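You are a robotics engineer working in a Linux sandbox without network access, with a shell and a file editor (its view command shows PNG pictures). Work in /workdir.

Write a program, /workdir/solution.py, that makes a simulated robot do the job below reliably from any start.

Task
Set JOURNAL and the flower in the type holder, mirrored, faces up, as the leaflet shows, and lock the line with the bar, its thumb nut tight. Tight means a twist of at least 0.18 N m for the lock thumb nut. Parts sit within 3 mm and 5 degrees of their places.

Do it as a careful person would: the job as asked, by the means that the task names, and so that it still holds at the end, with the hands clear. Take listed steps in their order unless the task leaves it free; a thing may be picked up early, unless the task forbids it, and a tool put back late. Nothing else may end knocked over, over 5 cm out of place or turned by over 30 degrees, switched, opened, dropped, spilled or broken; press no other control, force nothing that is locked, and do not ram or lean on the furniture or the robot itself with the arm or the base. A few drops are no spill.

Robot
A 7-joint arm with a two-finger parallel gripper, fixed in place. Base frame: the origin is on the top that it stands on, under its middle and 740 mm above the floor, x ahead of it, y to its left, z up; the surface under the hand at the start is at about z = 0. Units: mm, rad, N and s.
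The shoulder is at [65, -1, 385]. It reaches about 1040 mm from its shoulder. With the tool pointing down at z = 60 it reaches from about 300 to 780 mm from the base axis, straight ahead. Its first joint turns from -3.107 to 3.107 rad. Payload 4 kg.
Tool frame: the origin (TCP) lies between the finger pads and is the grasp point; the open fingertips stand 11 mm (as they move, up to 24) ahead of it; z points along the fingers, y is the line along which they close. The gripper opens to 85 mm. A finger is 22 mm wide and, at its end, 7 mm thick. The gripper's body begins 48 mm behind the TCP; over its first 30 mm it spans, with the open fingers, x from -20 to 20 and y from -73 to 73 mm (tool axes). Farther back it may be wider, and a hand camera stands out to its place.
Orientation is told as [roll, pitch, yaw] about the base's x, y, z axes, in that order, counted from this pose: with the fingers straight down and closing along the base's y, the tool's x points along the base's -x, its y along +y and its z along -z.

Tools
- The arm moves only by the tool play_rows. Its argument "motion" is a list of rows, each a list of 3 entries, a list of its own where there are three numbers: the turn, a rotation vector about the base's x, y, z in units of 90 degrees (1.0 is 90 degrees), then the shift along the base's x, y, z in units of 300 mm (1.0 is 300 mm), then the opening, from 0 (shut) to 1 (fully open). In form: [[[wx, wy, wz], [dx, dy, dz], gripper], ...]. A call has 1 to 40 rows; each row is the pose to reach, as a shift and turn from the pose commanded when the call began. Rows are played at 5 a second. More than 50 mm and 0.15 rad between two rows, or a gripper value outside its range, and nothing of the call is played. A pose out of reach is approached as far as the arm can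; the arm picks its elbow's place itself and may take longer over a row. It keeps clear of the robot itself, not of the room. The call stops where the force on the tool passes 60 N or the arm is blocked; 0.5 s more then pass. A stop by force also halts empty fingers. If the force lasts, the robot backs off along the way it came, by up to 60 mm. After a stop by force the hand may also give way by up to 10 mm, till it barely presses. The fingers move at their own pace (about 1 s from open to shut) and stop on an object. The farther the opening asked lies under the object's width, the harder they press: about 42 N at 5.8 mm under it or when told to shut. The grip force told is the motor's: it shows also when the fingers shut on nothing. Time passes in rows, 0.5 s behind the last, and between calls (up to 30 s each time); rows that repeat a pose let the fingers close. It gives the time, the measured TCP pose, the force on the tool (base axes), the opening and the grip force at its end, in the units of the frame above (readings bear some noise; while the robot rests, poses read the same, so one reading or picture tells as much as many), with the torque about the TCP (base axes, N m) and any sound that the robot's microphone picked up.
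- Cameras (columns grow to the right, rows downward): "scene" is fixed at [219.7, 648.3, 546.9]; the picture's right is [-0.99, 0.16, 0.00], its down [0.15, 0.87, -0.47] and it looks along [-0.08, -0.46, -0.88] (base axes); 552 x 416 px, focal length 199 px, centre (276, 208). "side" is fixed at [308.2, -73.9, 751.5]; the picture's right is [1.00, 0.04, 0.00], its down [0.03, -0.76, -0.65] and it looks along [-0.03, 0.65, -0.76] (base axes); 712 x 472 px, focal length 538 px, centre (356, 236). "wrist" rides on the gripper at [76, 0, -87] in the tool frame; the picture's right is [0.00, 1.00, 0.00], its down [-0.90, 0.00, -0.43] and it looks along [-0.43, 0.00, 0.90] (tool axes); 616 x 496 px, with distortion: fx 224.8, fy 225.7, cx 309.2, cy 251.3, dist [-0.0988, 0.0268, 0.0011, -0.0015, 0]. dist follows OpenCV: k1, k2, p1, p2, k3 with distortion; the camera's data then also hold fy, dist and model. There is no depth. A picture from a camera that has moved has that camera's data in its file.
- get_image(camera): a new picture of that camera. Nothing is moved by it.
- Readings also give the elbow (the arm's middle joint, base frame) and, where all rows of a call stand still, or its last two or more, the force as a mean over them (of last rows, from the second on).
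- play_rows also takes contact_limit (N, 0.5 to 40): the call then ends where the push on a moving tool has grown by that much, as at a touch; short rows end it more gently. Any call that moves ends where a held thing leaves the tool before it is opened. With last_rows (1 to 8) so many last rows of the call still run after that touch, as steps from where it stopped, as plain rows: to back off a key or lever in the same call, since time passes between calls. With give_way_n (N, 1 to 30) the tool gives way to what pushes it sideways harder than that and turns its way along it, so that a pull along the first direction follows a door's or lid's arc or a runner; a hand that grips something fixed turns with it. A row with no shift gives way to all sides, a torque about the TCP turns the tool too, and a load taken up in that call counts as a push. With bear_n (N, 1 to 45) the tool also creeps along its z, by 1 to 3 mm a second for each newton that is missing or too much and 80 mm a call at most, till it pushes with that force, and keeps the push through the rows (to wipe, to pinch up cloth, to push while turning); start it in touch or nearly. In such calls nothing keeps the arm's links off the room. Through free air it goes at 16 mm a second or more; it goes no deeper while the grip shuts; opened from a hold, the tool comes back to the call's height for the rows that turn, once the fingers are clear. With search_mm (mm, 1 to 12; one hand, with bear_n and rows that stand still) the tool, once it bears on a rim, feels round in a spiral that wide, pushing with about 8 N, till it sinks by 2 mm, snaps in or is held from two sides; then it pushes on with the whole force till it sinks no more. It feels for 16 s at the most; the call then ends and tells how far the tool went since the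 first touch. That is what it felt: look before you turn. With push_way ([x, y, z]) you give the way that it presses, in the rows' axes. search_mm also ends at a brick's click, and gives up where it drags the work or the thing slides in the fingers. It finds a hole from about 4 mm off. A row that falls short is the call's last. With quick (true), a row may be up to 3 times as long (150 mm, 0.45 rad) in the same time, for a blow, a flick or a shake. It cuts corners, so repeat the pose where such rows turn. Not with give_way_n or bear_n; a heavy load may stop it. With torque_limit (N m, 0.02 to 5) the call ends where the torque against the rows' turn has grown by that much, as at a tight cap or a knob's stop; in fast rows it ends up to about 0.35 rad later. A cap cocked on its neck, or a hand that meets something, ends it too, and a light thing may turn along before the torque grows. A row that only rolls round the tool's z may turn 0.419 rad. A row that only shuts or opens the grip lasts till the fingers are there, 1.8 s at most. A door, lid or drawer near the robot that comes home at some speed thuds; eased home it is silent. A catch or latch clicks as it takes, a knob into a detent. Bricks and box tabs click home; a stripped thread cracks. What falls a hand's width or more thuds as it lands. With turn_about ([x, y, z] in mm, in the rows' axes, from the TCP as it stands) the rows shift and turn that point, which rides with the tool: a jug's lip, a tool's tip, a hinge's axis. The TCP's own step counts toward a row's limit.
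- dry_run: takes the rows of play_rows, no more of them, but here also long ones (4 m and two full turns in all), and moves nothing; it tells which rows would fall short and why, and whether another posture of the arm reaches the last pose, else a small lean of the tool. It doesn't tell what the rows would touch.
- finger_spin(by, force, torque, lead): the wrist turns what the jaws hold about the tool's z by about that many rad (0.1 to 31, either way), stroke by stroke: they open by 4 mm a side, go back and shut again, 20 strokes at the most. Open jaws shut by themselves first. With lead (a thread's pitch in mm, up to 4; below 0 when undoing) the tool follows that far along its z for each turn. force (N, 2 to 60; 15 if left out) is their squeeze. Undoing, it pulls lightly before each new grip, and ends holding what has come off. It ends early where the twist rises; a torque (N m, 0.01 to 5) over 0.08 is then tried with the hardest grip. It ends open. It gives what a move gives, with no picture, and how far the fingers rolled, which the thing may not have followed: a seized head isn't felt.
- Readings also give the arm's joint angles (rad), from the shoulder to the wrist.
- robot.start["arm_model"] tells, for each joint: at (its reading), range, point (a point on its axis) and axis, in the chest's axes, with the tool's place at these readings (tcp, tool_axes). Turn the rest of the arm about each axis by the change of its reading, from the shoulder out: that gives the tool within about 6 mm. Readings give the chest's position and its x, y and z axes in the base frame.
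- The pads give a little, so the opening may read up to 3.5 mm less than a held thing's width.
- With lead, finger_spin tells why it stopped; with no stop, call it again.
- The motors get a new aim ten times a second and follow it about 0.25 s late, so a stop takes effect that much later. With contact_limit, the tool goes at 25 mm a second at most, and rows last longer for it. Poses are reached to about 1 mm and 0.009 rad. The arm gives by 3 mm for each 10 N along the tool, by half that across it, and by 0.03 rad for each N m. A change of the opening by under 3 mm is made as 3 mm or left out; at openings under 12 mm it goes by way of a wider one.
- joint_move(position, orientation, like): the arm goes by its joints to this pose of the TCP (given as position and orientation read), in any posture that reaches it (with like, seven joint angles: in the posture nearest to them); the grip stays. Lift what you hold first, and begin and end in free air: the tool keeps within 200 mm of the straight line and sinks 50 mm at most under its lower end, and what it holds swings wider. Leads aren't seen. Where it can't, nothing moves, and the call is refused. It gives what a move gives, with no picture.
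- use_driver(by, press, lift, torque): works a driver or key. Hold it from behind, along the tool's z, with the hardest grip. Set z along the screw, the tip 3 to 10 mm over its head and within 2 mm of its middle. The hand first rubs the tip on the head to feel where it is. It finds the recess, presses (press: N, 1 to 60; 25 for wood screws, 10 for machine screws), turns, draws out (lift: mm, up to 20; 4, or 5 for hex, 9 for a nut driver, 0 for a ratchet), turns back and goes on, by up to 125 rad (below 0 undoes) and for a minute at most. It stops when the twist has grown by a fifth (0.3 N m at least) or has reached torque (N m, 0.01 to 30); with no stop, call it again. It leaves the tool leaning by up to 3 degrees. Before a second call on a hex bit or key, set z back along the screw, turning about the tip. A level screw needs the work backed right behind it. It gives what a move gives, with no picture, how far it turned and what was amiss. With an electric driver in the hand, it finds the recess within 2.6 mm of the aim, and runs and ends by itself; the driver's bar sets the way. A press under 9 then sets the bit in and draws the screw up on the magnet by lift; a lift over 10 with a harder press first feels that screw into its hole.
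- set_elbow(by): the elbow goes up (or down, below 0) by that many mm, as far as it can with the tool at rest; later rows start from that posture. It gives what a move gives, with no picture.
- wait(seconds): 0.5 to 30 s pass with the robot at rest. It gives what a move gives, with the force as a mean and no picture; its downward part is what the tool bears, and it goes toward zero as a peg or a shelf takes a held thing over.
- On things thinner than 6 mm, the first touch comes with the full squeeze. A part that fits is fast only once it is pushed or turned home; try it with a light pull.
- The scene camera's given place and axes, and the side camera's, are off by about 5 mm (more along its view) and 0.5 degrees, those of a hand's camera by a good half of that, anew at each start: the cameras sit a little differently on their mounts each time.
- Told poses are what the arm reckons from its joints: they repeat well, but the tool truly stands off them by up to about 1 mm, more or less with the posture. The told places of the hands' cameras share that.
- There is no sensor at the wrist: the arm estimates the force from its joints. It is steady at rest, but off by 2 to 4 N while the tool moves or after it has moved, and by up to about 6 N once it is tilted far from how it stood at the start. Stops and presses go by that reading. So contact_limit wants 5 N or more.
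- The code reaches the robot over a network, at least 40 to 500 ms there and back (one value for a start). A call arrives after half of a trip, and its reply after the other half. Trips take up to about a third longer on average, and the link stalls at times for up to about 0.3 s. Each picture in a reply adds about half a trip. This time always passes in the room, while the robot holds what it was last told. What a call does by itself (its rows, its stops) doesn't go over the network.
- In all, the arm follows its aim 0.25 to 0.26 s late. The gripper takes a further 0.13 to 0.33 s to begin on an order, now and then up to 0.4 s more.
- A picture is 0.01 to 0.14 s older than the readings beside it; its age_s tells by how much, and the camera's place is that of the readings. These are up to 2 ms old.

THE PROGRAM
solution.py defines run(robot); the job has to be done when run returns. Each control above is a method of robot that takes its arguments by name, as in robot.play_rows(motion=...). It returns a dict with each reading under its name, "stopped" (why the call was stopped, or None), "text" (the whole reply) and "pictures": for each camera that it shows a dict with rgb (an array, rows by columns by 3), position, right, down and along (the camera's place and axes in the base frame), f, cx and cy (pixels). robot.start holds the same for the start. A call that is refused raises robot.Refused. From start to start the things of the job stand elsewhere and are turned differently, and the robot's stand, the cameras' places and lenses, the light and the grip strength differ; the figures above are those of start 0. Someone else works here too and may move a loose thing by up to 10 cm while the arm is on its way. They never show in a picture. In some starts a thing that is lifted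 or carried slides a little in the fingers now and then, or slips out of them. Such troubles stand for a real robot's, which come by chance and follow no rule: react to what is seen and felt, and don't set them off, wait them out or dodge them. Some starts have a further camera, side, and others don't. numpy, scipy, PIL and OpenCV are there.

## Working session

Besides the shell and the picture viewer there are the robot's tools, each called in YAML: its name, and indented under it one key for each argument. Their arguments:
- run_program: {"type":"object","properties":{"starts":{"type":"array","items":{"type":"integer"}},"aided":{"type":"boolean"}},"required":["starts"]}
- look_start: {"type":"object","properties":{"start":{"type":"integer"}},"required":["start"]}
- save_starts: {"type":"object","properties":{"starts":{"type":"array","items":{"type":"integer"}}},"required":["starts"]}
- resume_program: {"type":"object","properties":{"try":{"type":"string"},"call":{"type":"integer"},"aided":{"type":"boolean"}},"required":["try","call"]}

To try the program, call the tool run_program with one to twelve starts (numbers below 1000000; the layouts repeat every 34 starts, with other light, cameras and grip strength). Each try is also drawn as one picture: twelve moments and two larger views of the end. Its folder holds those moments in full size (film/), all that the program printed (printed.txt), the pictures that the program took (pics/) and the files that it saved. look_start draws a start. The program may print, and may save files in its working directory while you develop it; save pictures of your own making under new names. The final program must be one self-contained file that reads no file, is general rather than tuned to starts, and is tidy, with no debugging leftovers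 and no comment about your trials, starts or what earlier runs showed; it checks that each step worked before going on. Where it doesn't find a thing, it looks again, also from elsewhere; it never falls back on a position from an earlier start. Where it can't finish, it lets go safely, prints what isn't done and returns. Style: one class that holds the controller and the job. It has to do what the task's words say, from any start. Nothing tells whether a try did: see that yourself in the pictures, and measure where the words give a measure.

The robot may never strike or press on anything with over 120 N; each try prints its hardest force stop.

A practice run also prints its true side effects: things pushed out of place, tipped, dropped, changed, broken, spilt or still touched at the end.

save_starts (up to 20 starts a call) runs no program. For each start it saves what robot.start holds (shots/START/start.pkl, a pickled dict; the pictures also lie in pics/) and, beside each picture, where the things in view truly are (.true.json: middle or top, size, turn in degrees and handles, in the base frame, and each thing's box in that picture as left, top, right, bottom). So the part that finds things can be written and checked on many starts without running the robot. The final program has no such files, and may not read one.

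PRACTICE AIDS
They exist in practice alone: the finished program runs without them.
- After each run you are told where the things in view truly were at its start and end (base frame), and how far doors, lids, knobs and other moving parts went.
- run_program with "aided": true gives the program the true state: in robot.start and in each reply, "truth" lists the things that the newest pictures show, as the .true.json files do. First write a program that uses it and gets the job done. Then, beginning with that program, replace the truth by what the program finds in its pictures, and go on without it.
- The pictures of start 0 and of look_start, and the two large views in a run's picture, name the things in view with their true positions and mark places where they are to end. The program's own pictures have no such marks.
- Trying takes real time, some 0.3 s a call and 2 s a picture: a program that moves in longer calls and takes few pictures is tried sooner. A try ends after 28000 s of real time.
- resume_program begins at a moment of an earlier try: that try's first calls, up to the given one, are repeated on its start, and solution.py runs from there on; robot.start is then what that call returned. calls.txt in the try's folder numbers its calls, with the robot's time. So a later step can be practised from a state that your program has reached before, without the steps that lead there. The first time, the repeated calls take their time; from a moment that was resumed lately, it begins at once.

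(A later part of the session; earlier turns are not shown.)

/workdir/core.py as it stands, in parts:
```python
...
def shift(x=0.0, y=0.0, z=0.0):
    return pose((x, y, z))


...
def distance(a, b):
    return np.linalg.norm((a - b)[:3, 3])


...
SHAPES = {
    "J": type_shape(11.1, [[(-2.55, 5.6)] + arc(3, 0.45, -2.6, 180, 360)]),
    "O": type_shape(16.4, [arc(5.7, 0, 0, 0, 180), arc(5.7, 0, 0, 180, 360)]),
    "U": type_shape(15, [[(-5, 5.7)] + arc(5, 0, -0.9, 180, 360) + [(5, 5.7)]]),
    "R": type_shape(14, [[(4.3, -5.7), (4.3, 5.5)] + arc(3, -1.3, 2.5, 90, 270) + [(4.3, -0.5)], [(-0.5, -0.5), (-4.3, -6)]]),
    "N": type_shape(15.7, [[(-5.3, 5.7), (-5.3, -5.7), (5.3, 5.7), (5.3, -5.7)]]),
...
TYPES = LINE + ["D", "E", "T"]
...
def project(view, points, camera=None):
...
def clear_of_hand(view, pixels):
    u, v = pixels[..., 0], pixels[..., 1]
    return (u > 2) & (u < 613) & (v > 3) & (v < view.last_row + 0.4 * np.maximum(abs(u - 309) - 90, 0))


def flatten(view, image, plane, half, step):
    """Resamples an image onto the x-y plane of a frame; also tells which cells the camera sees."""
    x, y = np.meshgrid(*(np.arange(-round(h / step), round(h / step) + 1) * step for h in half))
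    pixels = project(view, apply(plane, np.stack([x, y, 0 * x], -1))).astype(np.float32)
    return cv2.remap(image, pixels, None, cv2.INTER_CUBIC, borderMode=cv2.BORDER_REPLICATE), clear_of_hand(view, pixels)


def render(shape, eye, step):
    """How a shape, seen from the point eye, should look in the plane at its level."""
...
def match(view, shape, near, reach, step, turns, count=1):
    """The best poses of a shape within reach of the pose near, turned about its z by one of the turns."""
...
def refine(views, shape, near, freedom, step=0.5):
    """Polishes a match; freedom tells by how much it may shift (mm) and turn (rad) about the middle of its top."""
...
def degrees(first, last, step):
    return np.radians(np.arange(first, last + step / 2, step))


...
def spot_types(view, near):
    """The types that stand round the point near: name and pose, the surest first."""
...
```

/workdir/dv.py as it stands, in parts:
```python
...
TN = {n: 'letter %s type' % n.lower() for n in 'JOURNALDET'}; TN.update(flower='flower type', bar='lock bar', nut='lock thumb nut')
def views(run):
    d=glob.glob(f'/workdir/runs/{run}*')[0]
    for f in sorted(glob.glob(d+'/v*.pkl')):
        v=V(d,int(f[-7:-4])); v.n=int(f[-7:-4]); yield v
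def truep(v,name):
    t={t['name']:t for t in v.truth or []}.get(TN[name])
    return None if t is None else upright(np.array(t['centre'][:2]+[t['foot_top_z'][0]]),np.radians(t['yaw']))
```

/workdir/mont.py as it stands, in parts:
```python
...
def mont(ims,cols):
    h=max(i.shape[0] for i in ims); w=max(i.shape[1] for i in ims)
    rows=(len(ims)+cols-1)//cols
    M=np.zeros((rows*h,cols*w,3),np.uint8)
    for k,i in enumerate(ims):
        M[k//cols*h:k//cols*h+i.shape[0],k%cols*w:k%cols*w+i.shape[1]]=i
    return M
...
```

```bash
cd /workdir && cat debug.py dev.py mk.sh ed.py summ.py dv.py; ls; ls runs
```

```text
# ======== debug appendix
import pickle, builtins, time, inspect, traceback
np.set_printoptions(precision=2, suppress=True, linewidth=200)
def log(*a):
    with open("log.txt", "a") as f: builtins.print(*a, file=f)
def ps(T): return '(%.1f %.1f %.1f|%.1f t%.1f)' % (*T[:3, 3], np.degrees(yaw_of(T)), np.degrees(np.arccos(min(1, abs(T[2, 2])))))
TN = {n: 'letter %s type' % n.lower() for n in 'JOURNALDET'}; TN.update(flower='flower type', bar='lock bar', nut='lock thumb nut')
class Spy:
    def __init__(s, r): s.r = r; s.start = r.start; s.Refused = r.Refused; s.n = 0; s.truth = {}; s.pic = 0; s.job = None
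    def __getattr__(s, name):
        f = getattr(s.r, name)
        def g(**kw):
            r = f(**kw); s.n += 1
            who = '<'.join([x.function for x in inspect.stack(0)[1:6] if x.function not in ('move', 'look', 'run', '<module>', 'w', 'dlook', '<genexpr>', 'set_part')][:2])
            for t in r.get('truth') or []: s.truth[t['name']] = t
            if name == 'get_image':
                s.pic += 1; s.raw = r; log(s.n, 'pic', s.pic, who)
            elif name == 'dry_run':
                if 'every row is in reach' not in r['text']: log(s.n, 'dry', r['text'][:200].replace('\n', ' '))
            else:
                ex = [l[:200] for l in r['text'].split('\n') if l.split(':')[0] not in ('time_s','position','orientation','wrist_force','torque','opening','gripper_force','joint angles','elbow','chest position','chest axes',"joints allow a turn about the tool's z of",'stops so far','mean force')]
                e = ''
                if name == 'play_rows': e = 'e' + str(np.round(np.array(r['position']) - s.job.tool[:3, 3] - 300 * np.array(kw['motion'][-1][1]), 1))
                log(s.n, '%.0fs' % r['time_s'], name if name != 'play_rows' else '', who, r['position'], e, 'F', r['wrist_force'], 'o', r['opening'], r['gripper_force'], 'j7 %.1f' % r['joint angles'][6], ex or '')
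            return r
        return g
_look = Typesetter.look
def dlook(self, *a, **k):
    v = _look(self, *a, **k); d = {k: x for k, x in vars(v).items() if k != 'tint'}; d['truth'] = self.robot.raw.get('truth')
    d.update(holder=self.holder, cmd=self.tool, held=None if self.held is None else self.held.copy(), places=dict(self.places), case=self.case, mount=self.mount, mount_error=self.mount_error, table=getattr(self, 'table', None), part=getattr(self, 'part', None), who=inspect.stack(0)[1].function)
    pickle.dump(d, open('v%03d.pkl' % self.robot.pic, 'wb')); return v
Typesetter.look = dlook
_fit = fit_holder
def fit_holder(views, holder):
    r = _fit(views, holder); log('FIT', ps(r[0]), 'mount', r[1][:3, 3], turn_of(r[1]) * 1000, 'agree %.2f' % r[2]); return r
_refine = refine
LAST = []
def refine(*a, **k):
    r = _refine(*a, **k); LAST.append(round(float(r.score), 2)); return r
def tru(self, name):
    t = {t['name']: t for t in self.robot.raw.get('truth') or []}.get(TN[name])
    if not t: return ''
    return 'TRUE ' + ps(inv(self.holder) @ upright(np.array(t['centre'][:2] + [t['foot_top_z'][0]]), np.radians(t['yaw']))) + ' tilt %s' % t['tilt']
def wrapm(name, after):
    f = getattr(Typesetter, name)
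    def w(self, *a, **k):
        LAST.clear()
        if name == 'set_part': self.part = a[0]; log('=====', a[0])
        r = f(self, *a, **k); log('  ', name.upper(), *after(self, r, *a)); return r
    setattr(Typesetter, name, w)
wrapm('sight', lambda s, r, n, *a: (n, r, LAST[:], ps(inv(s.holder) @ s.places[n]), tru(s, n)))
wrapm('gauge', lambda s, r, n, *a: (n, LAST[:], ps(inv(s.holder) @ s.measured() @ s.held), 'held', s.held[:3, 3], tru(s, n)))
wrapm('plan', lambda s, r, n, *a: (n, 'lean %.2f turn %.0f' % (r.lean, np.degrees(yaw_of(r.tool))), 'fits' if r.fits else 'STAGE'))
wrapm('search', lambda s, r, n: (n, ps(inv(s.holder) @ s.places[n]), list(s.places)))
wrapm('look_for_case', lambda s, r: (s.case is not None and ps(inv(s.holder) @ s.case), LAST[:]))
wrapm('lower', lambda s, r, *a: ('%.1f' % r,))
wrapm('set_part', lambda s, r, n: (n, 'done'))
def run(robot):
    s = Spy(robot); s.job = Typesetter(s)
    try: s.job.run()
    except Exception: log(traceback.format_exc()); print('CRASH', traceback.format_exc()[-300:])
    log('END', s.job.done, 'cpu %.0f' % time.process_time())
#!/bin/bash
cd /workdir
if [ "$1" = final ]; then cp core.py solution.py; else cat core.py debug.py ${1:-dev.py} > solution.py; fi
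python -c "import ast;ast.parse(open('solution.py').read())"
import sys
class Ed:
    def __init__(s,f='core.py'): s.f=f; s.s=open(f).read()
    def rep(s,a,b,n=1):
        assert s.s.count(a)>=1,('missing',a[:80])
        assert n==0 or s.s.count(a)==n,('count',s.s.count(a),a[:80])
        s.s=s.s.replace(a,b)
    def cut(s,a,b,new):
        i=s.s.index(a); j=s.s.index(b,i+1); s.s=s.s[:i]+new+s.s[j:]
    def save(s): open(s.f,'w').write(s.s)
import sys,glob,re
for d in sorted(glob.glob(f'/workdir/runs/{sys.argv[1]}*'),key=lambda d:int(d.split('start')[1].split('_')[0])):
    try: L=open(d+'/log.txt').read()
    except Exception: continue
    out=[]
    for blk in L.split('===== ')[1:]:
        n=blk.split('\n')[0]; s=n[:3]+':'
        for l in blk.split('\n'):
            if 'set_grip<pick' in l: s+='p' if float(re.search(r' o ([-\d.]+)',l)[1])>5 and 'o 3' not in l else 'x'
            if 'SEARCH' in l: s+='S'
            if 'INSPECT' in l: s+='i'
            if 'STAGE' in l and 'PLAN' not in l: s+='g'
            if 'left the tool' in l or 'FAKE' in l: s+='!'
            if 'SIGHT' in l and 'False' in l: s+='?'
            if 'blocked' in l and ' dry ' not in l: s+='B'
            if 'out of reach' in l and ' dry ' not in l: s+='R'
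            if 'feel<pick' in l and 'stopped' in l: s+='c'
            if 'finger_spin' in l: s+='T' if 'rose to' in l else 't'
            m=re.search(r'GAUGE.* dev \[ *([-\d.]+) +([-\d.]+) +([-\d.]+)',l)
            if m and max(abs(float(m[1])),abs(float(m[3])))>1.6: s+='(%s,%s)'%(m[1],m[3])
            m=re.search(r'LOWER ([-\d.]+)',l)
            if m and (abs(float(m[1]))>1.8 or n=='nut'): s+='[%s]'%m[1]
        k=len(re.findall(' dry ',blk)); out.append(s+('d%d'%k if k else ''))
    print(d.split('/')[-1],' '.join(out),'|',L.strip().split('\n')[-1][-8:], 'CRASH' if 'Traceback' in L else '')
import pickle,glob,cv2,numpy as np
from core import *
from mont import mont
def V(run,n):
    d=glob.glob(f'/workdir/runs/{run}*')[0] if not run.startswith('/') else run
    v=Record(**pickle.load(open(f'{d}/v{n:03d}.pkl','rb')));  v.last_row=getattr(v,"last_row",272); v.tint=np.log(v.rgb.astype(np.float32)+12)@TINT; return v
def ps(T): return '(%.1f %.1f %.1f | %.1f t%.1f)' % (*T[:3, 3], np.degrees(yaw_of(T)), np.degrees(np.arccos(min(1, abs(T[2, 2])))))
np.set_printoptions(precision=2, suppress=True, linewidth=200)
def big(v,k=2,h=330): return cv2.resize(v.rgb[:h,:,::-1],None,fx=k,fy=k,interpolation=cv2.INTER_CUBIC)
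def dots(im,uv,k=2,c=(0,255,0)):
    for u in uv: cv2.circle(im,tuple(np.round(((u+.5)*k-.5)*16).astype(int)),14,c,-1,16,4)
S13=[68,70,71,73,77,78,79,82,84,96,99,101]
def last(s,run='013'):
    n=len(glob.glob(f'/workdir/runs/{run}_start{s}/v*.pkl')); return n
def T13(s): return pickle.load(open(f'/workdir/runs/013_start{s}/truth.pkl','rb'))
def tp(t): 
    return upright(np.array(t['centre'])*[1,1,0]+[0,0,t['centre'][2]-t['size'][2]/2],np.radians(t['yaw']))
NAMES=dict(zip('JOURNAL*DET',['letter %s type'%c for c in 'journal']+['flower type']+['letter %s type'%c for c in 'det']))
TN = {n: 'letter %s type' % n.lower() for n in 'JOURNALDET'}; TN.update(flower='flower type', bar='lock bar', nut='lock thumb nut')
def views(run):
    d=glob.glob(f'/workdir/runs/{run}*')[0]
    for f in sorted(glob.glob(d+'/v*.pkl')):
        v=V(d,int(f[-7:-4])); v.n=int(f[-7:-4]); yield v
def truep(v,name):
    t={t['name']:t for t in v.truth or []}.get(TN[name])
    return None if t is None else upright(np.array(t['centre'][:2]+[t['foot_top_z'][0]]),np.radians(t['yaw']))
all.pkl
core.py
core_v1.py
crop.py
data.py
debug.py
dev.py
dv.py
ed.py
exp.py
fitmodel.py
geo.py
lib0.py
mk.sh
mont.py
pics
runs
shots
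show.py
solution.py
start0
summ.py
t1.py
t2.py
t3.py
t4.py
t5.py
t6.py
t7.py
t8.py
t9.py
v
vis.py
003_start1
004_start1
005_start1
006_start1
007_start34
007_start35
007_start36
007_start37
007_start38
007_start39
007_start40
007_start41
007_start42
007_start43
007_start44
007_start45
008_start46
008_start47
008_start48
008_start49
008_start50
008_start51
008_start52
008_start53
008_start54
008_start55
008_start56
009_start57
009_start58
009_start59
009_start60
009_start61
009_start62
009_start63
009_start64
009_start65
009_start66
009_start67
010_start62
011_start34
011_start35
012_start34
013_start101
013_start68
013_start70
013_start71
013_start73
013_start77
013_start78
013_start79
013_start82
013_start84
013_start96
013_start99
014_start1
014_start3
015_start0
015_start1
015_start14
015_start2
015_start26
015_start28
```

```bash
cd /workdir && python summ.py 015; grep -n -A32 '===== N' runs/015_start2/log.txt | cut -c1-230; grep -n -A28 '===== R' runs/015_start26/log.txt | cut -c1-230
```

```text
015_start0 J:Sp O:p U:p! |  cpu 132 
015_start1 J:Sp O:p U:p R:p N:p A:p L:Sp flo:p bar:p nut:p[-5.1]tRtRtRT | ] cpu 89 
015_start2 J:Sp O:p U:p R:p N:xx?Sp A:p L:p flo:p[2.2] bar:p nut:p[0.3]p[-4.5]tttT | ] cpu 25 
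015_start14 J:Sp O:p U:p R:p N:p A:p L:p flo:p bar:pp nut:p[-5.4]tttttT | ] cpu 16 
015_start26 J:Sp O:p U:p R:xx?Sp N:p A:Sp L:p flo:p bar:p nut:p[-4.7]tRtRtRtT | ] cpu 66 
015_start28 J:Sp O:p! |  cpu 134 
122:===== N
123-   PLAN N lean 0.00 turn 0 fits
124-93 142s  travel [638.8, 187.9, 116.2] e[ 0.5  0.1 -0. ] F [0.0, 0.6, 0.0] o 32.7 0.2 j7 -0.3 
125-94 pic 25 sight
126-   SIGHT N True [0.84] (270.6 -76.5 5.1|-14.7 t0.0) TRUE (270.3 -76.5 5.1|-15.0 t0.0) tilt 0
127-95 145s  feel<pick [662.6, 180.7, 81.1] e[ 0.4 -0.4 -0.1] F [-1.1, -0.1, 0.3] o 32.7 0.0 j7 -0.3 
128-96 147s  feel<pick [662.1, 181.2, 41.1] e[-0.1  0.1 -0.1] F [-0.6, -0.6, 1.1] o 32.7 0.0 j7 -0.3 
129-97 149s  set_grip<pick [662.2, 181.3, 41.3] e[-0.   0.2  0.1] F [-0.7, -0.7, 1.2] o 0.0 22.6 j7 -0.3 
130-98 151s  set_grip<pick [662.2, 181.3, 41.3] e[-0.   0.2  0.1] F [-0.7, -0.6, 1.1] o 32.7 0.1 j7 -0.3 
131-99 152s  pick [662.3, 181.0, 111.2] e[ 0.1 -0.1 -0. ] F [0.0, 0.0, -0.2] o 32.7 0.1 j7 -0.3 
132-   PLAN N lean -0.20 turn 0 fits
133-101 154s  travel [654.9, 182.9, 121.4] e[-0.1 -0.1 -0. ] F [0.3, 0.9, 0.5] o 32.7 0.0 j7 -0.3 
134-102 pic 26 sight
135-   SIGHT N False [0.04] (270.6 -76.5 5.1|-14.7 t0.0) TRUE (340.3 -121.6 5.1|-8.0 t0.0) tilt 0
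136-103 155s  travel<search [654.9, 183.0, 150.8] e[-0.1  0.   0.8] F [1.0, -0.6, 1.2] o 32.7 0.1 j7 -0.4 
137-104 157s  travel<look_for_case [495.3, 256.8, 289.8] e[-0.4  0.3 -0.1] F [0.4, -2.0, -0.2] o 32.7 0.2 j7 -0.5 
138-105 pic 27 look_for_case<search
139-   LOOK_FOR_CASE (292.9 -81.7 0.1|165.0 t0.0) [0.81]
140-107 161s  travel<search [654.8, 165.6, 175.6] e[-0.1  0.1  0.6] F [-0.3, -0.1, 1.2] o 32.7 0.1 j7 0.1 
141-108 pic 28 search
142-   SEARCH N (341.2 -121.4 5.1|-9.1 t0.0) ['bar', 'nut', 'U', 'J', 'R', 'T', 'D', 'A', 'E', 'L', 'O', 'flower', 'N']
143-   PLAN N lean 0.00 turn 0 fits
144-110 172s  travel [707.9, 140.1, 116.2] e[-0.2  0.3 -0. ] F [-0.1, -0.9, -1.0] o 32.7 0.1 j7 -0.2 
145-111 pic 29 sight
146-   SIGHT N True [0.88] (341.2 -121.5 5.1|-7.8 t0.0) TRUE (340.3 -121.6 5.1|-8.0 t0.0) tilt 0
147-112 175s  feel<pick [732.3, 135.8, 82.3] e[-0.5  0.2  1.1] F [-0.3, 0.9, 1.2] o 32.7 0.0 j7 -0.2 
148-113 177s  feel<pick [732.2, 136.1, 41.4] e[-0.6  0.5  0.2] F [-0.7, -0.5, 0.0] o 32.7 0.0 j7 -0.2 
149-114 180s  set_grip<pick [732.6, 135.8, 41.6] e[-0.2  0.2  0.4] F [-1.5, 0.3, 2.8] o 16.7 27.9 j7 -0.2 
150-115 184s  travel<carry [410.9, 256.0, 106.0] e[-0.3 -0.4 -0.2] F [-0.4, -0.8, -0.8] o 16.7 27.9 j7 -0.3 
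151-116 pic 30 gauge<set_type
152-   GAUGE N [0.79] (20.0 -0.4 69.8|-0.2 t0.0) held [ 4.75 -0.   36.23] TRUE (19.3 -0.4 70.1|-0.0 t0.0) tilt 0
153-117 185s  set_type [410.5, 256.3, 91.4] e[-0.1 -0.1 -0.8] F [-0.6, 0.0, -0.3] o 16.7 27.6 j7 -0.3 
154-118 188s  feel<lower [410.9, 255.9, 76.5] e[ 0.3 -0.5  3.3] F [-0.5, -1.0, 0.9] o 16.7 27.6 j7 -0.3 ["stopped in row 8: the force on the tool changed by as much as was asked; the commanded pose now lies on the row's line, as f
97:===== R
98-   PLAN R lean 0.15 turn 0 fits
99-75 126s  travel [770.8, 127.7, 113.1] e[ 0.6 -0.3  0.1] F [-0.8, 0.8, 0.5] o 32.8 0.0 j7 -0.0 
100-76 pic 21 sight
101-   SIGHT R True [0.8] (369.6 -26.1 5.0|1.0 t0.0) TRUE (369.3 -25.4 5.0|2.2 t0.0) tilt 0
102-77 129s  feel<pick [799.4, 128.1, 81.7] e[-0.5 -0.  -0.5] F [-1.0, 2.5, 0.7] o 32.8 0.1 j7 -0.1 
103-78 132s  feel<pick [806.0, 128.5, 42.6] e[ 0.1  0.3 -0. ] F [-0.2, 1.9, 1.7] o 32.8 0.1 j7 -0.1 
104-79 134s  set_grip<pick [806.0, 128.6, 42.6] e[ 0.1  0.4 -0. ] F [-0.1, 2.0, 1.7] o 0.0 25.3 j7 -0.1 
105-80 136s  set_grip<pick [806.0, 128.6, 42.6] e[ 0.1  0.4 -0. ] F [0.0, 2.0, 1.6] o 32.8 0.1 j7 -0.1 
106-81 137s  pick [795.1, 127.7, 111.2] e[-0.3 -0.4 -0.6] F [-0.4, 1.0, -0.9] o 32.8 0.1 j7 -0.1 
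107-   PLAN R lean 0.35 turn 0 fits
108-83 139s  travel [762.9, 128.4, 105.3] e[-0.4  0.8 -0.1] F [1.0, 0.0, 0.0] o 32.8 0.1 j7 0.1 
109-84 pic 22 sight
110-   SIGHT R False [0.27] (369.6 -26.1 5.0|1.0 t0.0) TRUE (356.1 28.5 5.0|2.2 t0.0) tilt 0
111-85 141s  travel<search [763.3, 127.5, 150.6] e[ 0.1 -0.3  0.6] F [0.4, 0.6, -0.5] o 32.8 0.0 j7 0.1 
112-86 143s  travel<look_for_case [544.9, 154.9, 290.0] e[ 0.1 -0.4  0. ] F [0.8, 1.0, 0.3] o 32.8 0.1 j7 -0.1 
113-87 pic 23 look_for_case<search
114-   LOOK_FOR_CASE (300.0 -28.9 0.0|1.8 t0.0) [0.81]
115-89 147s  travel<search [711.0, 119.4, 174.7] e[ 0.7  0.  -0.3] F [-2.1, 1.2, -2.2] o 32.8 0.0 j7 0.2 
116-90 pic 24 search
117-   SEARCH R (356.9 28.2 5.0|1.2 t0.0) ['bar', 'nut', 'U', 'T', 'J', 'R', 'D', 'E', 'L', 'flower', 'N', 'O']
118-   PLAN R lean 0.15 turn 0 fits
119-92 158s  travel [757.7, 181.6, 112.7] e[ 0.3 -0.2 -0.3] F [0.1, 2.0, 0.3] o 32.8 0.1 j7 -0.1 
120-93 pic 25 sight
121-   SIGHT R True [0.82] (356.6 28.4 5.0|1.8 t0.0) TRUE (356.1 28.5 5.0|2.2 t0.0) tilt 0
122-94 161s  feel<pick [786.8, 182.6, 82.0] e[-0.3  0.1 -0.2] F [-1.0, 0.6, -0.2] o 32.8 0.0 j7 -0.1 
123-95 164s  feel<pick [792.9, 182.5, 42.5] e[-0.2 -0.1 -0.1] F [-0.1, 1.1, 0.6] o 32.8 0.1 j7 -0.1 
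124-96 166s  set_grip<pick [793.0, 182.4, 42.7] e[-0.1 -0.2  0.1] F [0.1, 1.1, 0.3] o 16.8 31.7 j7 -0.1 
125-97 170s  travel<carry [471.2, 155.4, 107.1] e[ 0.1 -0.1 -0.5] F [-0.9, 1.0, 0.0] o 16.8 32.0 j7 0.0 
```

View /workdir/start0/pics/000_side.png

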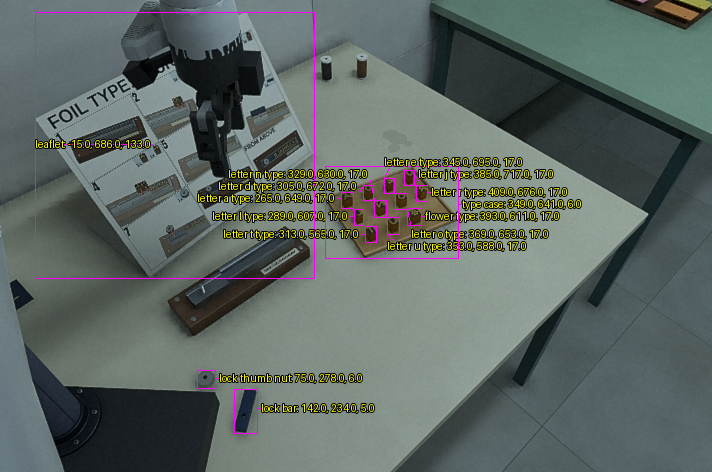

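```bash
cd /workdir && cat mont.py; grep -n 'SEARCH\|LOOK_FOR\|pic .* search' runs/015_start1/log.txt runs/015_start26/log.txt runs/015_start0/log.txt runs/015_start28/log.txt | cut -c1-200 | head -50
cat > t10.py <<'E'
from dv import *
import time
for run in ['015_start1','015_start26','015_start2','015_start14','015_start0','015_start28']:
    v=[v for v in views(run) if v.who=='search'][0]
    near=shift(*v.case[:2,3],5); out=[]
    t=time.time(); ty=spot_types(v,near); t=time.time()-t
    for n in TYPES:
        tp_=truep(v,n)
        f=refine([v],SHAPES[n],tp_,(3,3,0,0,0,.3),.8)
        others=max((refine([v],SHAPES[m],match(v,SHAPES[m],tp_,3,.9,degrees(0,345,15))[0].pose,(3,3,0,0,0,.3),.8).score,m) for m in TYPES if m!=n)
        out.append('%s%s %.2f/%.2f%s'%(n[0],'' if n in ty and distance(ty[n],tp_)<4 else '!!',f.score,others[0],others[1][0]))
    print(run,'%.1fs'%t,' '.join(out))
E
python t10.py
```

```text
import pickle,cv2,numpy as np,sys
def mont(ims,cols):
    h=max(i.shape[0] for i in ims); w=max(i.shape[1] for i in ims)
    rows=(len(ims)+cols-1)//cols
    M=np.zeros((rows*h,cols*w,3),np.uint8)
    for k,i in enumerate(ims):
        M[k//cols*h:k//cols*h+i.shape[0],k%cols*w:k%cols*w+i.shape[1]]=i
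    return M
if __name__=='__main__':
  for cam in ['side','scene','wrist']:
    for g in range(4):
        ims=[]
        for s in range(g*9,min(34,g*9+9)):
            d=pickle.load(open(f'shots/{s}/start.pkl','rb'))
            im=d['pictures'][cam]['rgb'][...,::-1].copy()
            cv2.putText(im,str(s),(5,25),0,0.9,(0,255,255),2)
            ims.append(im)
        cv2.imwrite(f'v/m_{cam}{g}.jpg',mont(ims,3),[1,92])
runs/015_start1/log.txt:19:   LOOK_FOR_CASE (273.0 -10.7 0.0|149.6 t0.0) [0.8]
runs/015_start1/log.txt:21:19 pic 8 search
runs/015_start1/log.txt:22:   SEARCH J (356.9 -4.7 5.0|-30.8 t0.0) ['bar', 'nut', 'J', 'R', 'E', 'D', 'U', 'T', 'A', 'O', 'flower', 'N']
runs/015_start1/log.txt:176:   LOOK_FOR_CASE (272.5 -11.4 0.0|149.6 t0.0) [0.88]
runs/015_start1/log.txt:178:133 pic 34 search
runs/015_start1/log.txt:180:136 pic 35 search
runs/015_start1/log.txt:182:139 pic 36 search
runs/015_start1/log.txt:184:142 pic 37 search
runs/015_start1/log.txt:186:145 pic 38 search
runs/015_start1/log.txt:188:148 pic 39 search
runs/015_start1/log.txt:190:151 pic 40 search
runs/015_start1/log.txt:192:154 pic 41 search
runs/015_start1/log.txt:194:157 pic 42 search
runs/015_start1/log.txt:195:   SEARCH L (214.8 23.1 5.0|-28.3 t0.0) ['bar', 'nut', 'J', 'R', 'E', 'D', 'U', 'T', 'A', 'O', 'flower', 'N', 'L']
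runs/015_start26/log.txt:19:   LOOK_FOR_CASE (300.5 -29.1 0.0|1.6 t0.0) [0.77]
runs/015_start26/log.txt:21:19 pic 8 search
runs/015_start26/log.txt:22:   SEARCH J (367.7 21.7 5.0|2.0 t0.0) ['bar', 'nut', 'U', 'T', 'J', 'R', 'D', 'E', 'L', 'flower', 'N', 'O']
runs/015_start26/log.txt:114:   LOOK_FOR_CASE (300.0 -28.9 0.0|1.8 t0.0) [0.81]
runs/015_start26/log.txt:116:90 pic 24 search
runs/015_start26/log.txt:117:   SEARCH R (356.9 28.2 5.0|1.2 t0.0) ['bar', 'nut', 'U', 'T', 'J', 'R', 'D', 'E', 'L', 'flower', 'N', 'O']
runs/015_start26/log.txt:171:   LOOK_FOR_CASE (300.1 -28.7 0.0|1.5 t0.0) [0.84]
runs/015_start26/log.txt:173:132 pic 34 search
runs/015_start26/log.txt:175:135 pic 35 search
runs/015_start26/log.txt:177:138 pic 36 search
runs/015_start26/log.txt:179:141 pic 37 search
runs/015_start26/log.txt:181:144 pic 38 search
runs/015_start26/log.txt:182:   SEARCH A (229.6 17.3 5.0|1.5 t0.0) ['bar', 'nut', 'U', 'T', 'J', 'R', 'D', 'E', 'L', 'flower', 'N', 'O', 'A']
runs/015_start0/log.txt:19:   LOOK_FOR_CASE (305.6 -47.0 -0.0|164.9 t0.0) [0.79]
runs/015_start0/log.txt:21:19 pic 8 search
runs/015_start0/log.txt:22:   SEARCH J (384.6 -19.8 5.0|-16.4 t0.0) ['bar', 'nut', 'U', 'J', 'R', 'T', 'D', 'L', 'E', 'A', 'flower', 'O', 'N']
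runs/015_start0/log.txt:84:   LOOK_FOR_CASE (305.8 -47.2 -0.0|164.9 t0.0) [0.82]
runs/015_start0/log.txt:86:68 pic 19 search
runs/015_start0/log.txt:88:71 pic 20 search
runs/015_start0/log.txt:90:74 pic 21 search
runs/015_start0/log.txt:92:77 pic 22 search
runs/015_start0/log.txt:94:80 pic 23 search
runs/015_start0/log.txt:96:83 pic 24 search
runs/015_start0/log.txt:98:86 pic 25 search
runs/015_start0/log.txt:100:89 pic 26 search
runs/015_start0/log.txt:102:92 pic 27 search
runs/015_start0/log.txt:104:95 pic 28 search
runs/015_start0/log.txt:106:98 pic 29 search
runs/015_start0/log.txt:108:101 pic 30 search
runs/015_start0/log.txt:110:104 pic 31 search
runs/015_start0/log.txt:112:107 pic 32 search
runs/015_start0/log.txt:114:110 pic 33 search
runs/015_start28/log.txt:19:   LOOK_FOR_CASE (249.1 64.6 -0.0|-1.1 t0.0) [0.9]
runs/015_start28/log.txt:21:19 pic 8 search
runs/015_start28/log.txt:22:   SEARCH J (319.5 111.9 5.0|-1.7 t0.0) ['bar', 'U', 'J', 'D', 'E', 'R', 'T', 'L', 'flower', 'O', 'N']
runs/015_start28/log.txt:59:   LOOK_FOR_CASE (249.1 64.6 -0.0|-1.1 t0.0) [0.91]
015_start1 9.5s J 0.89/0.72U O 0.88/0.79D U 0.93/0.81L R 0.83/0.58J N 0.87/0.60L A 0.89/0.55L L 0.85/0.67U f 0.93/0.65R D 0.90/0.68O E 0.81/0.63L T 0.90/0.68L
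015_start26 9.4s J 0.80/0.59U O 0.81/0.70D U 0.87/0.77L R 0.77/0.48E N 0.84/0.59L A!! 0.68/0.48E L 0.75/0.65U f 0.88/0.61R D 0.77/0.61O E 0.77/0.54L T 0.83/0.72L
015_start2 8.9s J 0.80/0.59U O 0.81/0.70D U 0.87/0.77L R 0.77/0.48E N 0.84/0.59L A!! 0.68/0.48E L 0.75/0.65U f 0.88/0.61R D 0.77/0.61O E 0.77/0.54L T 0.83/0.72L
015_start14 9.0s J 0.89/0.72U O 0.88/0.79D U 0.93/0.81L R 0.83/0.58J N 0.87/0.60L A 0.89/0.55L L 0.85/0.67U f 0.93/0.65R D 0.90/0.68O E 0.81/0.63L T 0.90/0.68L
015_start0 9.6s J 0.85/0.65U O 0.88/0.74D U 0.87/0.76L R 0.83/0.53E N 0.82/0.56L A 0.78/0.50J L 0.79/0.67U f 0.88/0.61R D 0.81/0.65O E 0.79/0.53L T 0.81/0.67L
015_start28 9.4s J 0.91/0.70U O 0.92/0.81D U 0.92/0.83L R 0.88/0.56J N 0.87/0.64L A!! 0.70/0.50J L 0.84/0.68U f 0.94/0.66R D 0.91/0.75O E 0.88/0.57L T 0.86/0.74L
```

```bash
cd /workdir && sed -i "s#glob.glob(f'/workdir/runs/{run}\*')\[0\]#sorted(glob.glob(f'/workdir/runs/{run}*'),key=len)[0]#g" dv.py && cat > t10.py <<'E'
from dv import *
ims=[]
for run in ['015_start1','015_start26','015_start28','015_start2']:
    v=[v for v in views(run) if v.who=='search'][0]
    for n in TYPES:
        p=truep(v,n)
        ims.append(flatten(v,v.rgb,p@shift(z=23),(13,13),.2)[0][::-1,:,::-1])
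for run in ['015_start1','015_start14']:
    vs=[v for v in views(run) if v.who=='gauge']
    for n in TYPES:
        c=[v for v in vs if v.part==n]
        if not c: ims.append(ims[0]*0); continue
        v=c[0]; p=truep(v,n)
        ims.append(flatten(v,v.rgb,p@shift(z=23),(13,13),.2)[0][::-1,:,::-1])
for n in TYPES:
    s=SHAPES[n]; s2=Record(**vars(s)); s2.half=(13,13); s2.weights=(1,1,1)
    r=render(s2,np.array([0,0,300.]),.2)[::-1,:,2]; ims.append(cv2.cvtColor(np.clip((r+.15)*1000,0,255).astype(np.uint8),8))
cv2.imwrite('v/a.png',mont(ims,11))
E
python t10.py
```

```text
(no output)
```

View /workdir/v/a.png

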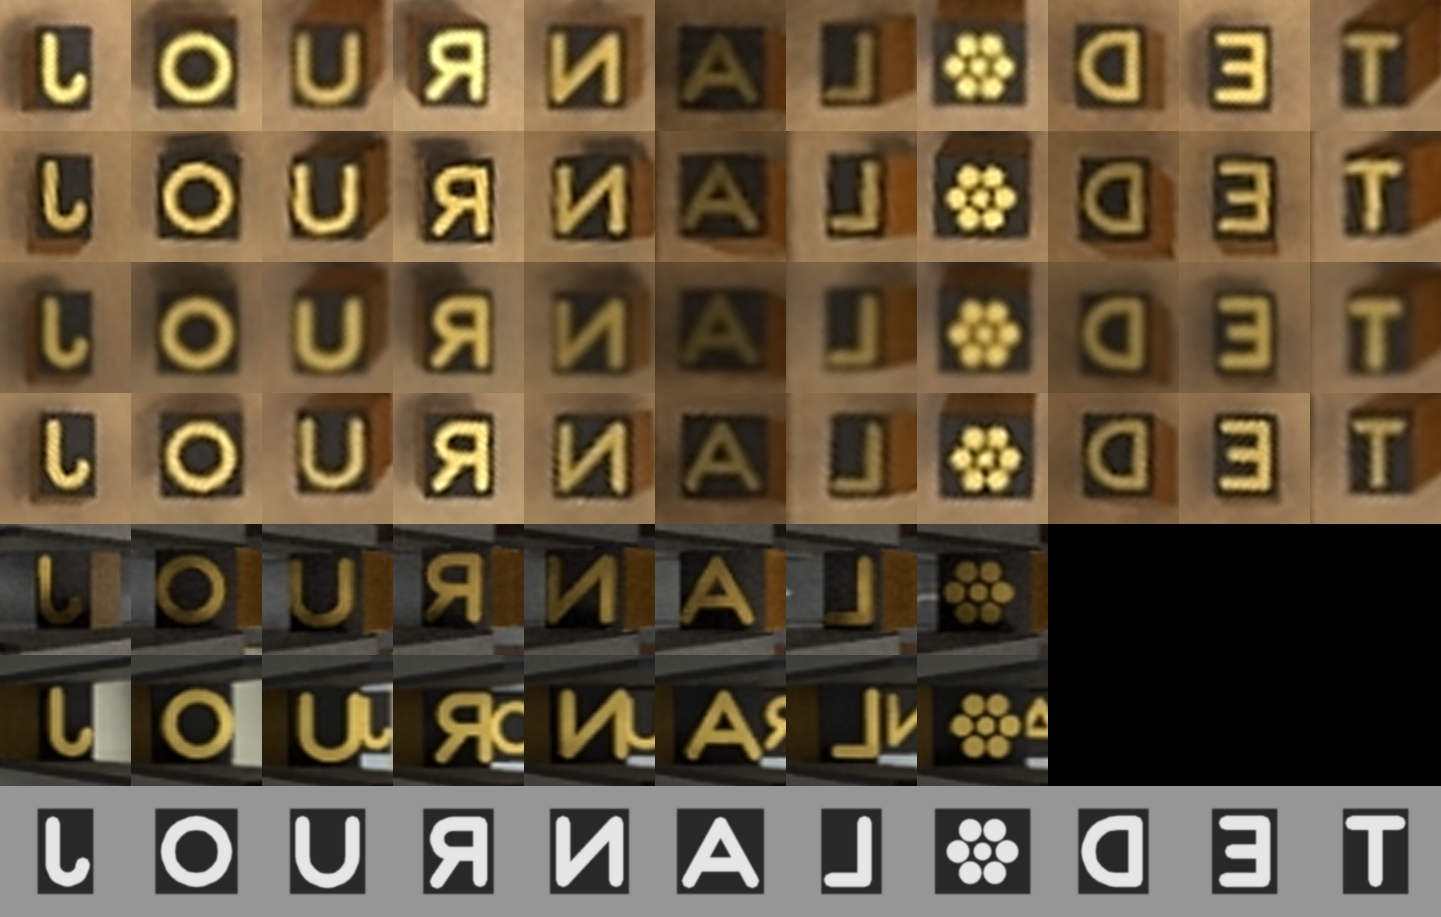

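```bash
cd /workdir && cat > t10.py <<'E'
from dv import *
import sys
def alt(n,w,m):
    s=SHAPES[n]; return Record(half=(s.size[0]/2+m,8.5+m),level=23,weights=w,blobs=s.blobs)
cfg={'base':((.5,.5,6),1),'face':((.5,.5,6),-.3),'face2':((1,1,3),-.3),'b2':((1,1,2),1),'b3':((1,1,2),3),'b4':((1,1,1),2)}
vs=[[v for v in views(run) if v.who=='search'][0] for run in ['015_start1','015_start26','015_start28','015_start2','015_start0','015_start14']]
for k,(w,m) in cfg.items():
    T=[];O=[]
    for v in vs:
        for n in TYPES:
            tp_=truep(v,n)
            sc={mm:refine([v],alt(mm,w,m),match(v,alt(mm,w,m),tp_,3,.9,degrees(0,345,15))[0].pose,(3,3,0,0,0,.3),.8).score for mm in ([n]+{'O':['D'],'U':['L','J'],'J':['U','L'],'L':['U','J'],'D':['O'],'T':['L']}.get(n,[]))}
            T.append(sc.pop(n))
            if sc: O.append(T[-1]-max(sc.values()))
    print(k,'true min %.2f p10 %.2f med %.2f'%(min(T),np.percentile(T,10),np.median(T)),'margin min %.2f med %.2f'%(min(O),np.median(O)))
ims=[]
for run,n in (('015_start0','U'),('015_start28','O')):
    for v in views(run):
        if v.who=='search' and v.n>12:
            t={t['name']:t for t in v.truth}.get(TN[n])
            if t and t['tilt']>40:
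                u=project(v,np.array(t['centre']))
                if clear_of_hand(v,u) and 40<u[1] and 40<u[0]<570: ims.append(cv2.resize(cv2.getRectSubPix(v.rgb[...,::-1].copy(),(70,70),tuple(map(float,u))),None,fx=3,fy=3,interpolation=cv2.INTER_CUBIC))
cv2.imwrite('v/a.png',mont(ims[:21],7))
E
python t10.py
```

```text
base true min 0.68 p10 0.76 med 0.85 margin min 0.07 med 0.14
face true min 0.80 p10 0.84 med 0.89 margin min 0.03 med 0.16
face2 true min 0.38 p10 0.46 med 0.59 margin min -0.00 med 0.09
b2 true min 0.33 p10 0.43 med 0.56 margin min -0.01 med 0.05
b3 true min 0.33 p10 0.44 med 0.59 margin min -0.02 med 0.05
b4 true min 0.31 p10 0.39 med 0.58 margin min -0.04 med 0.04
```

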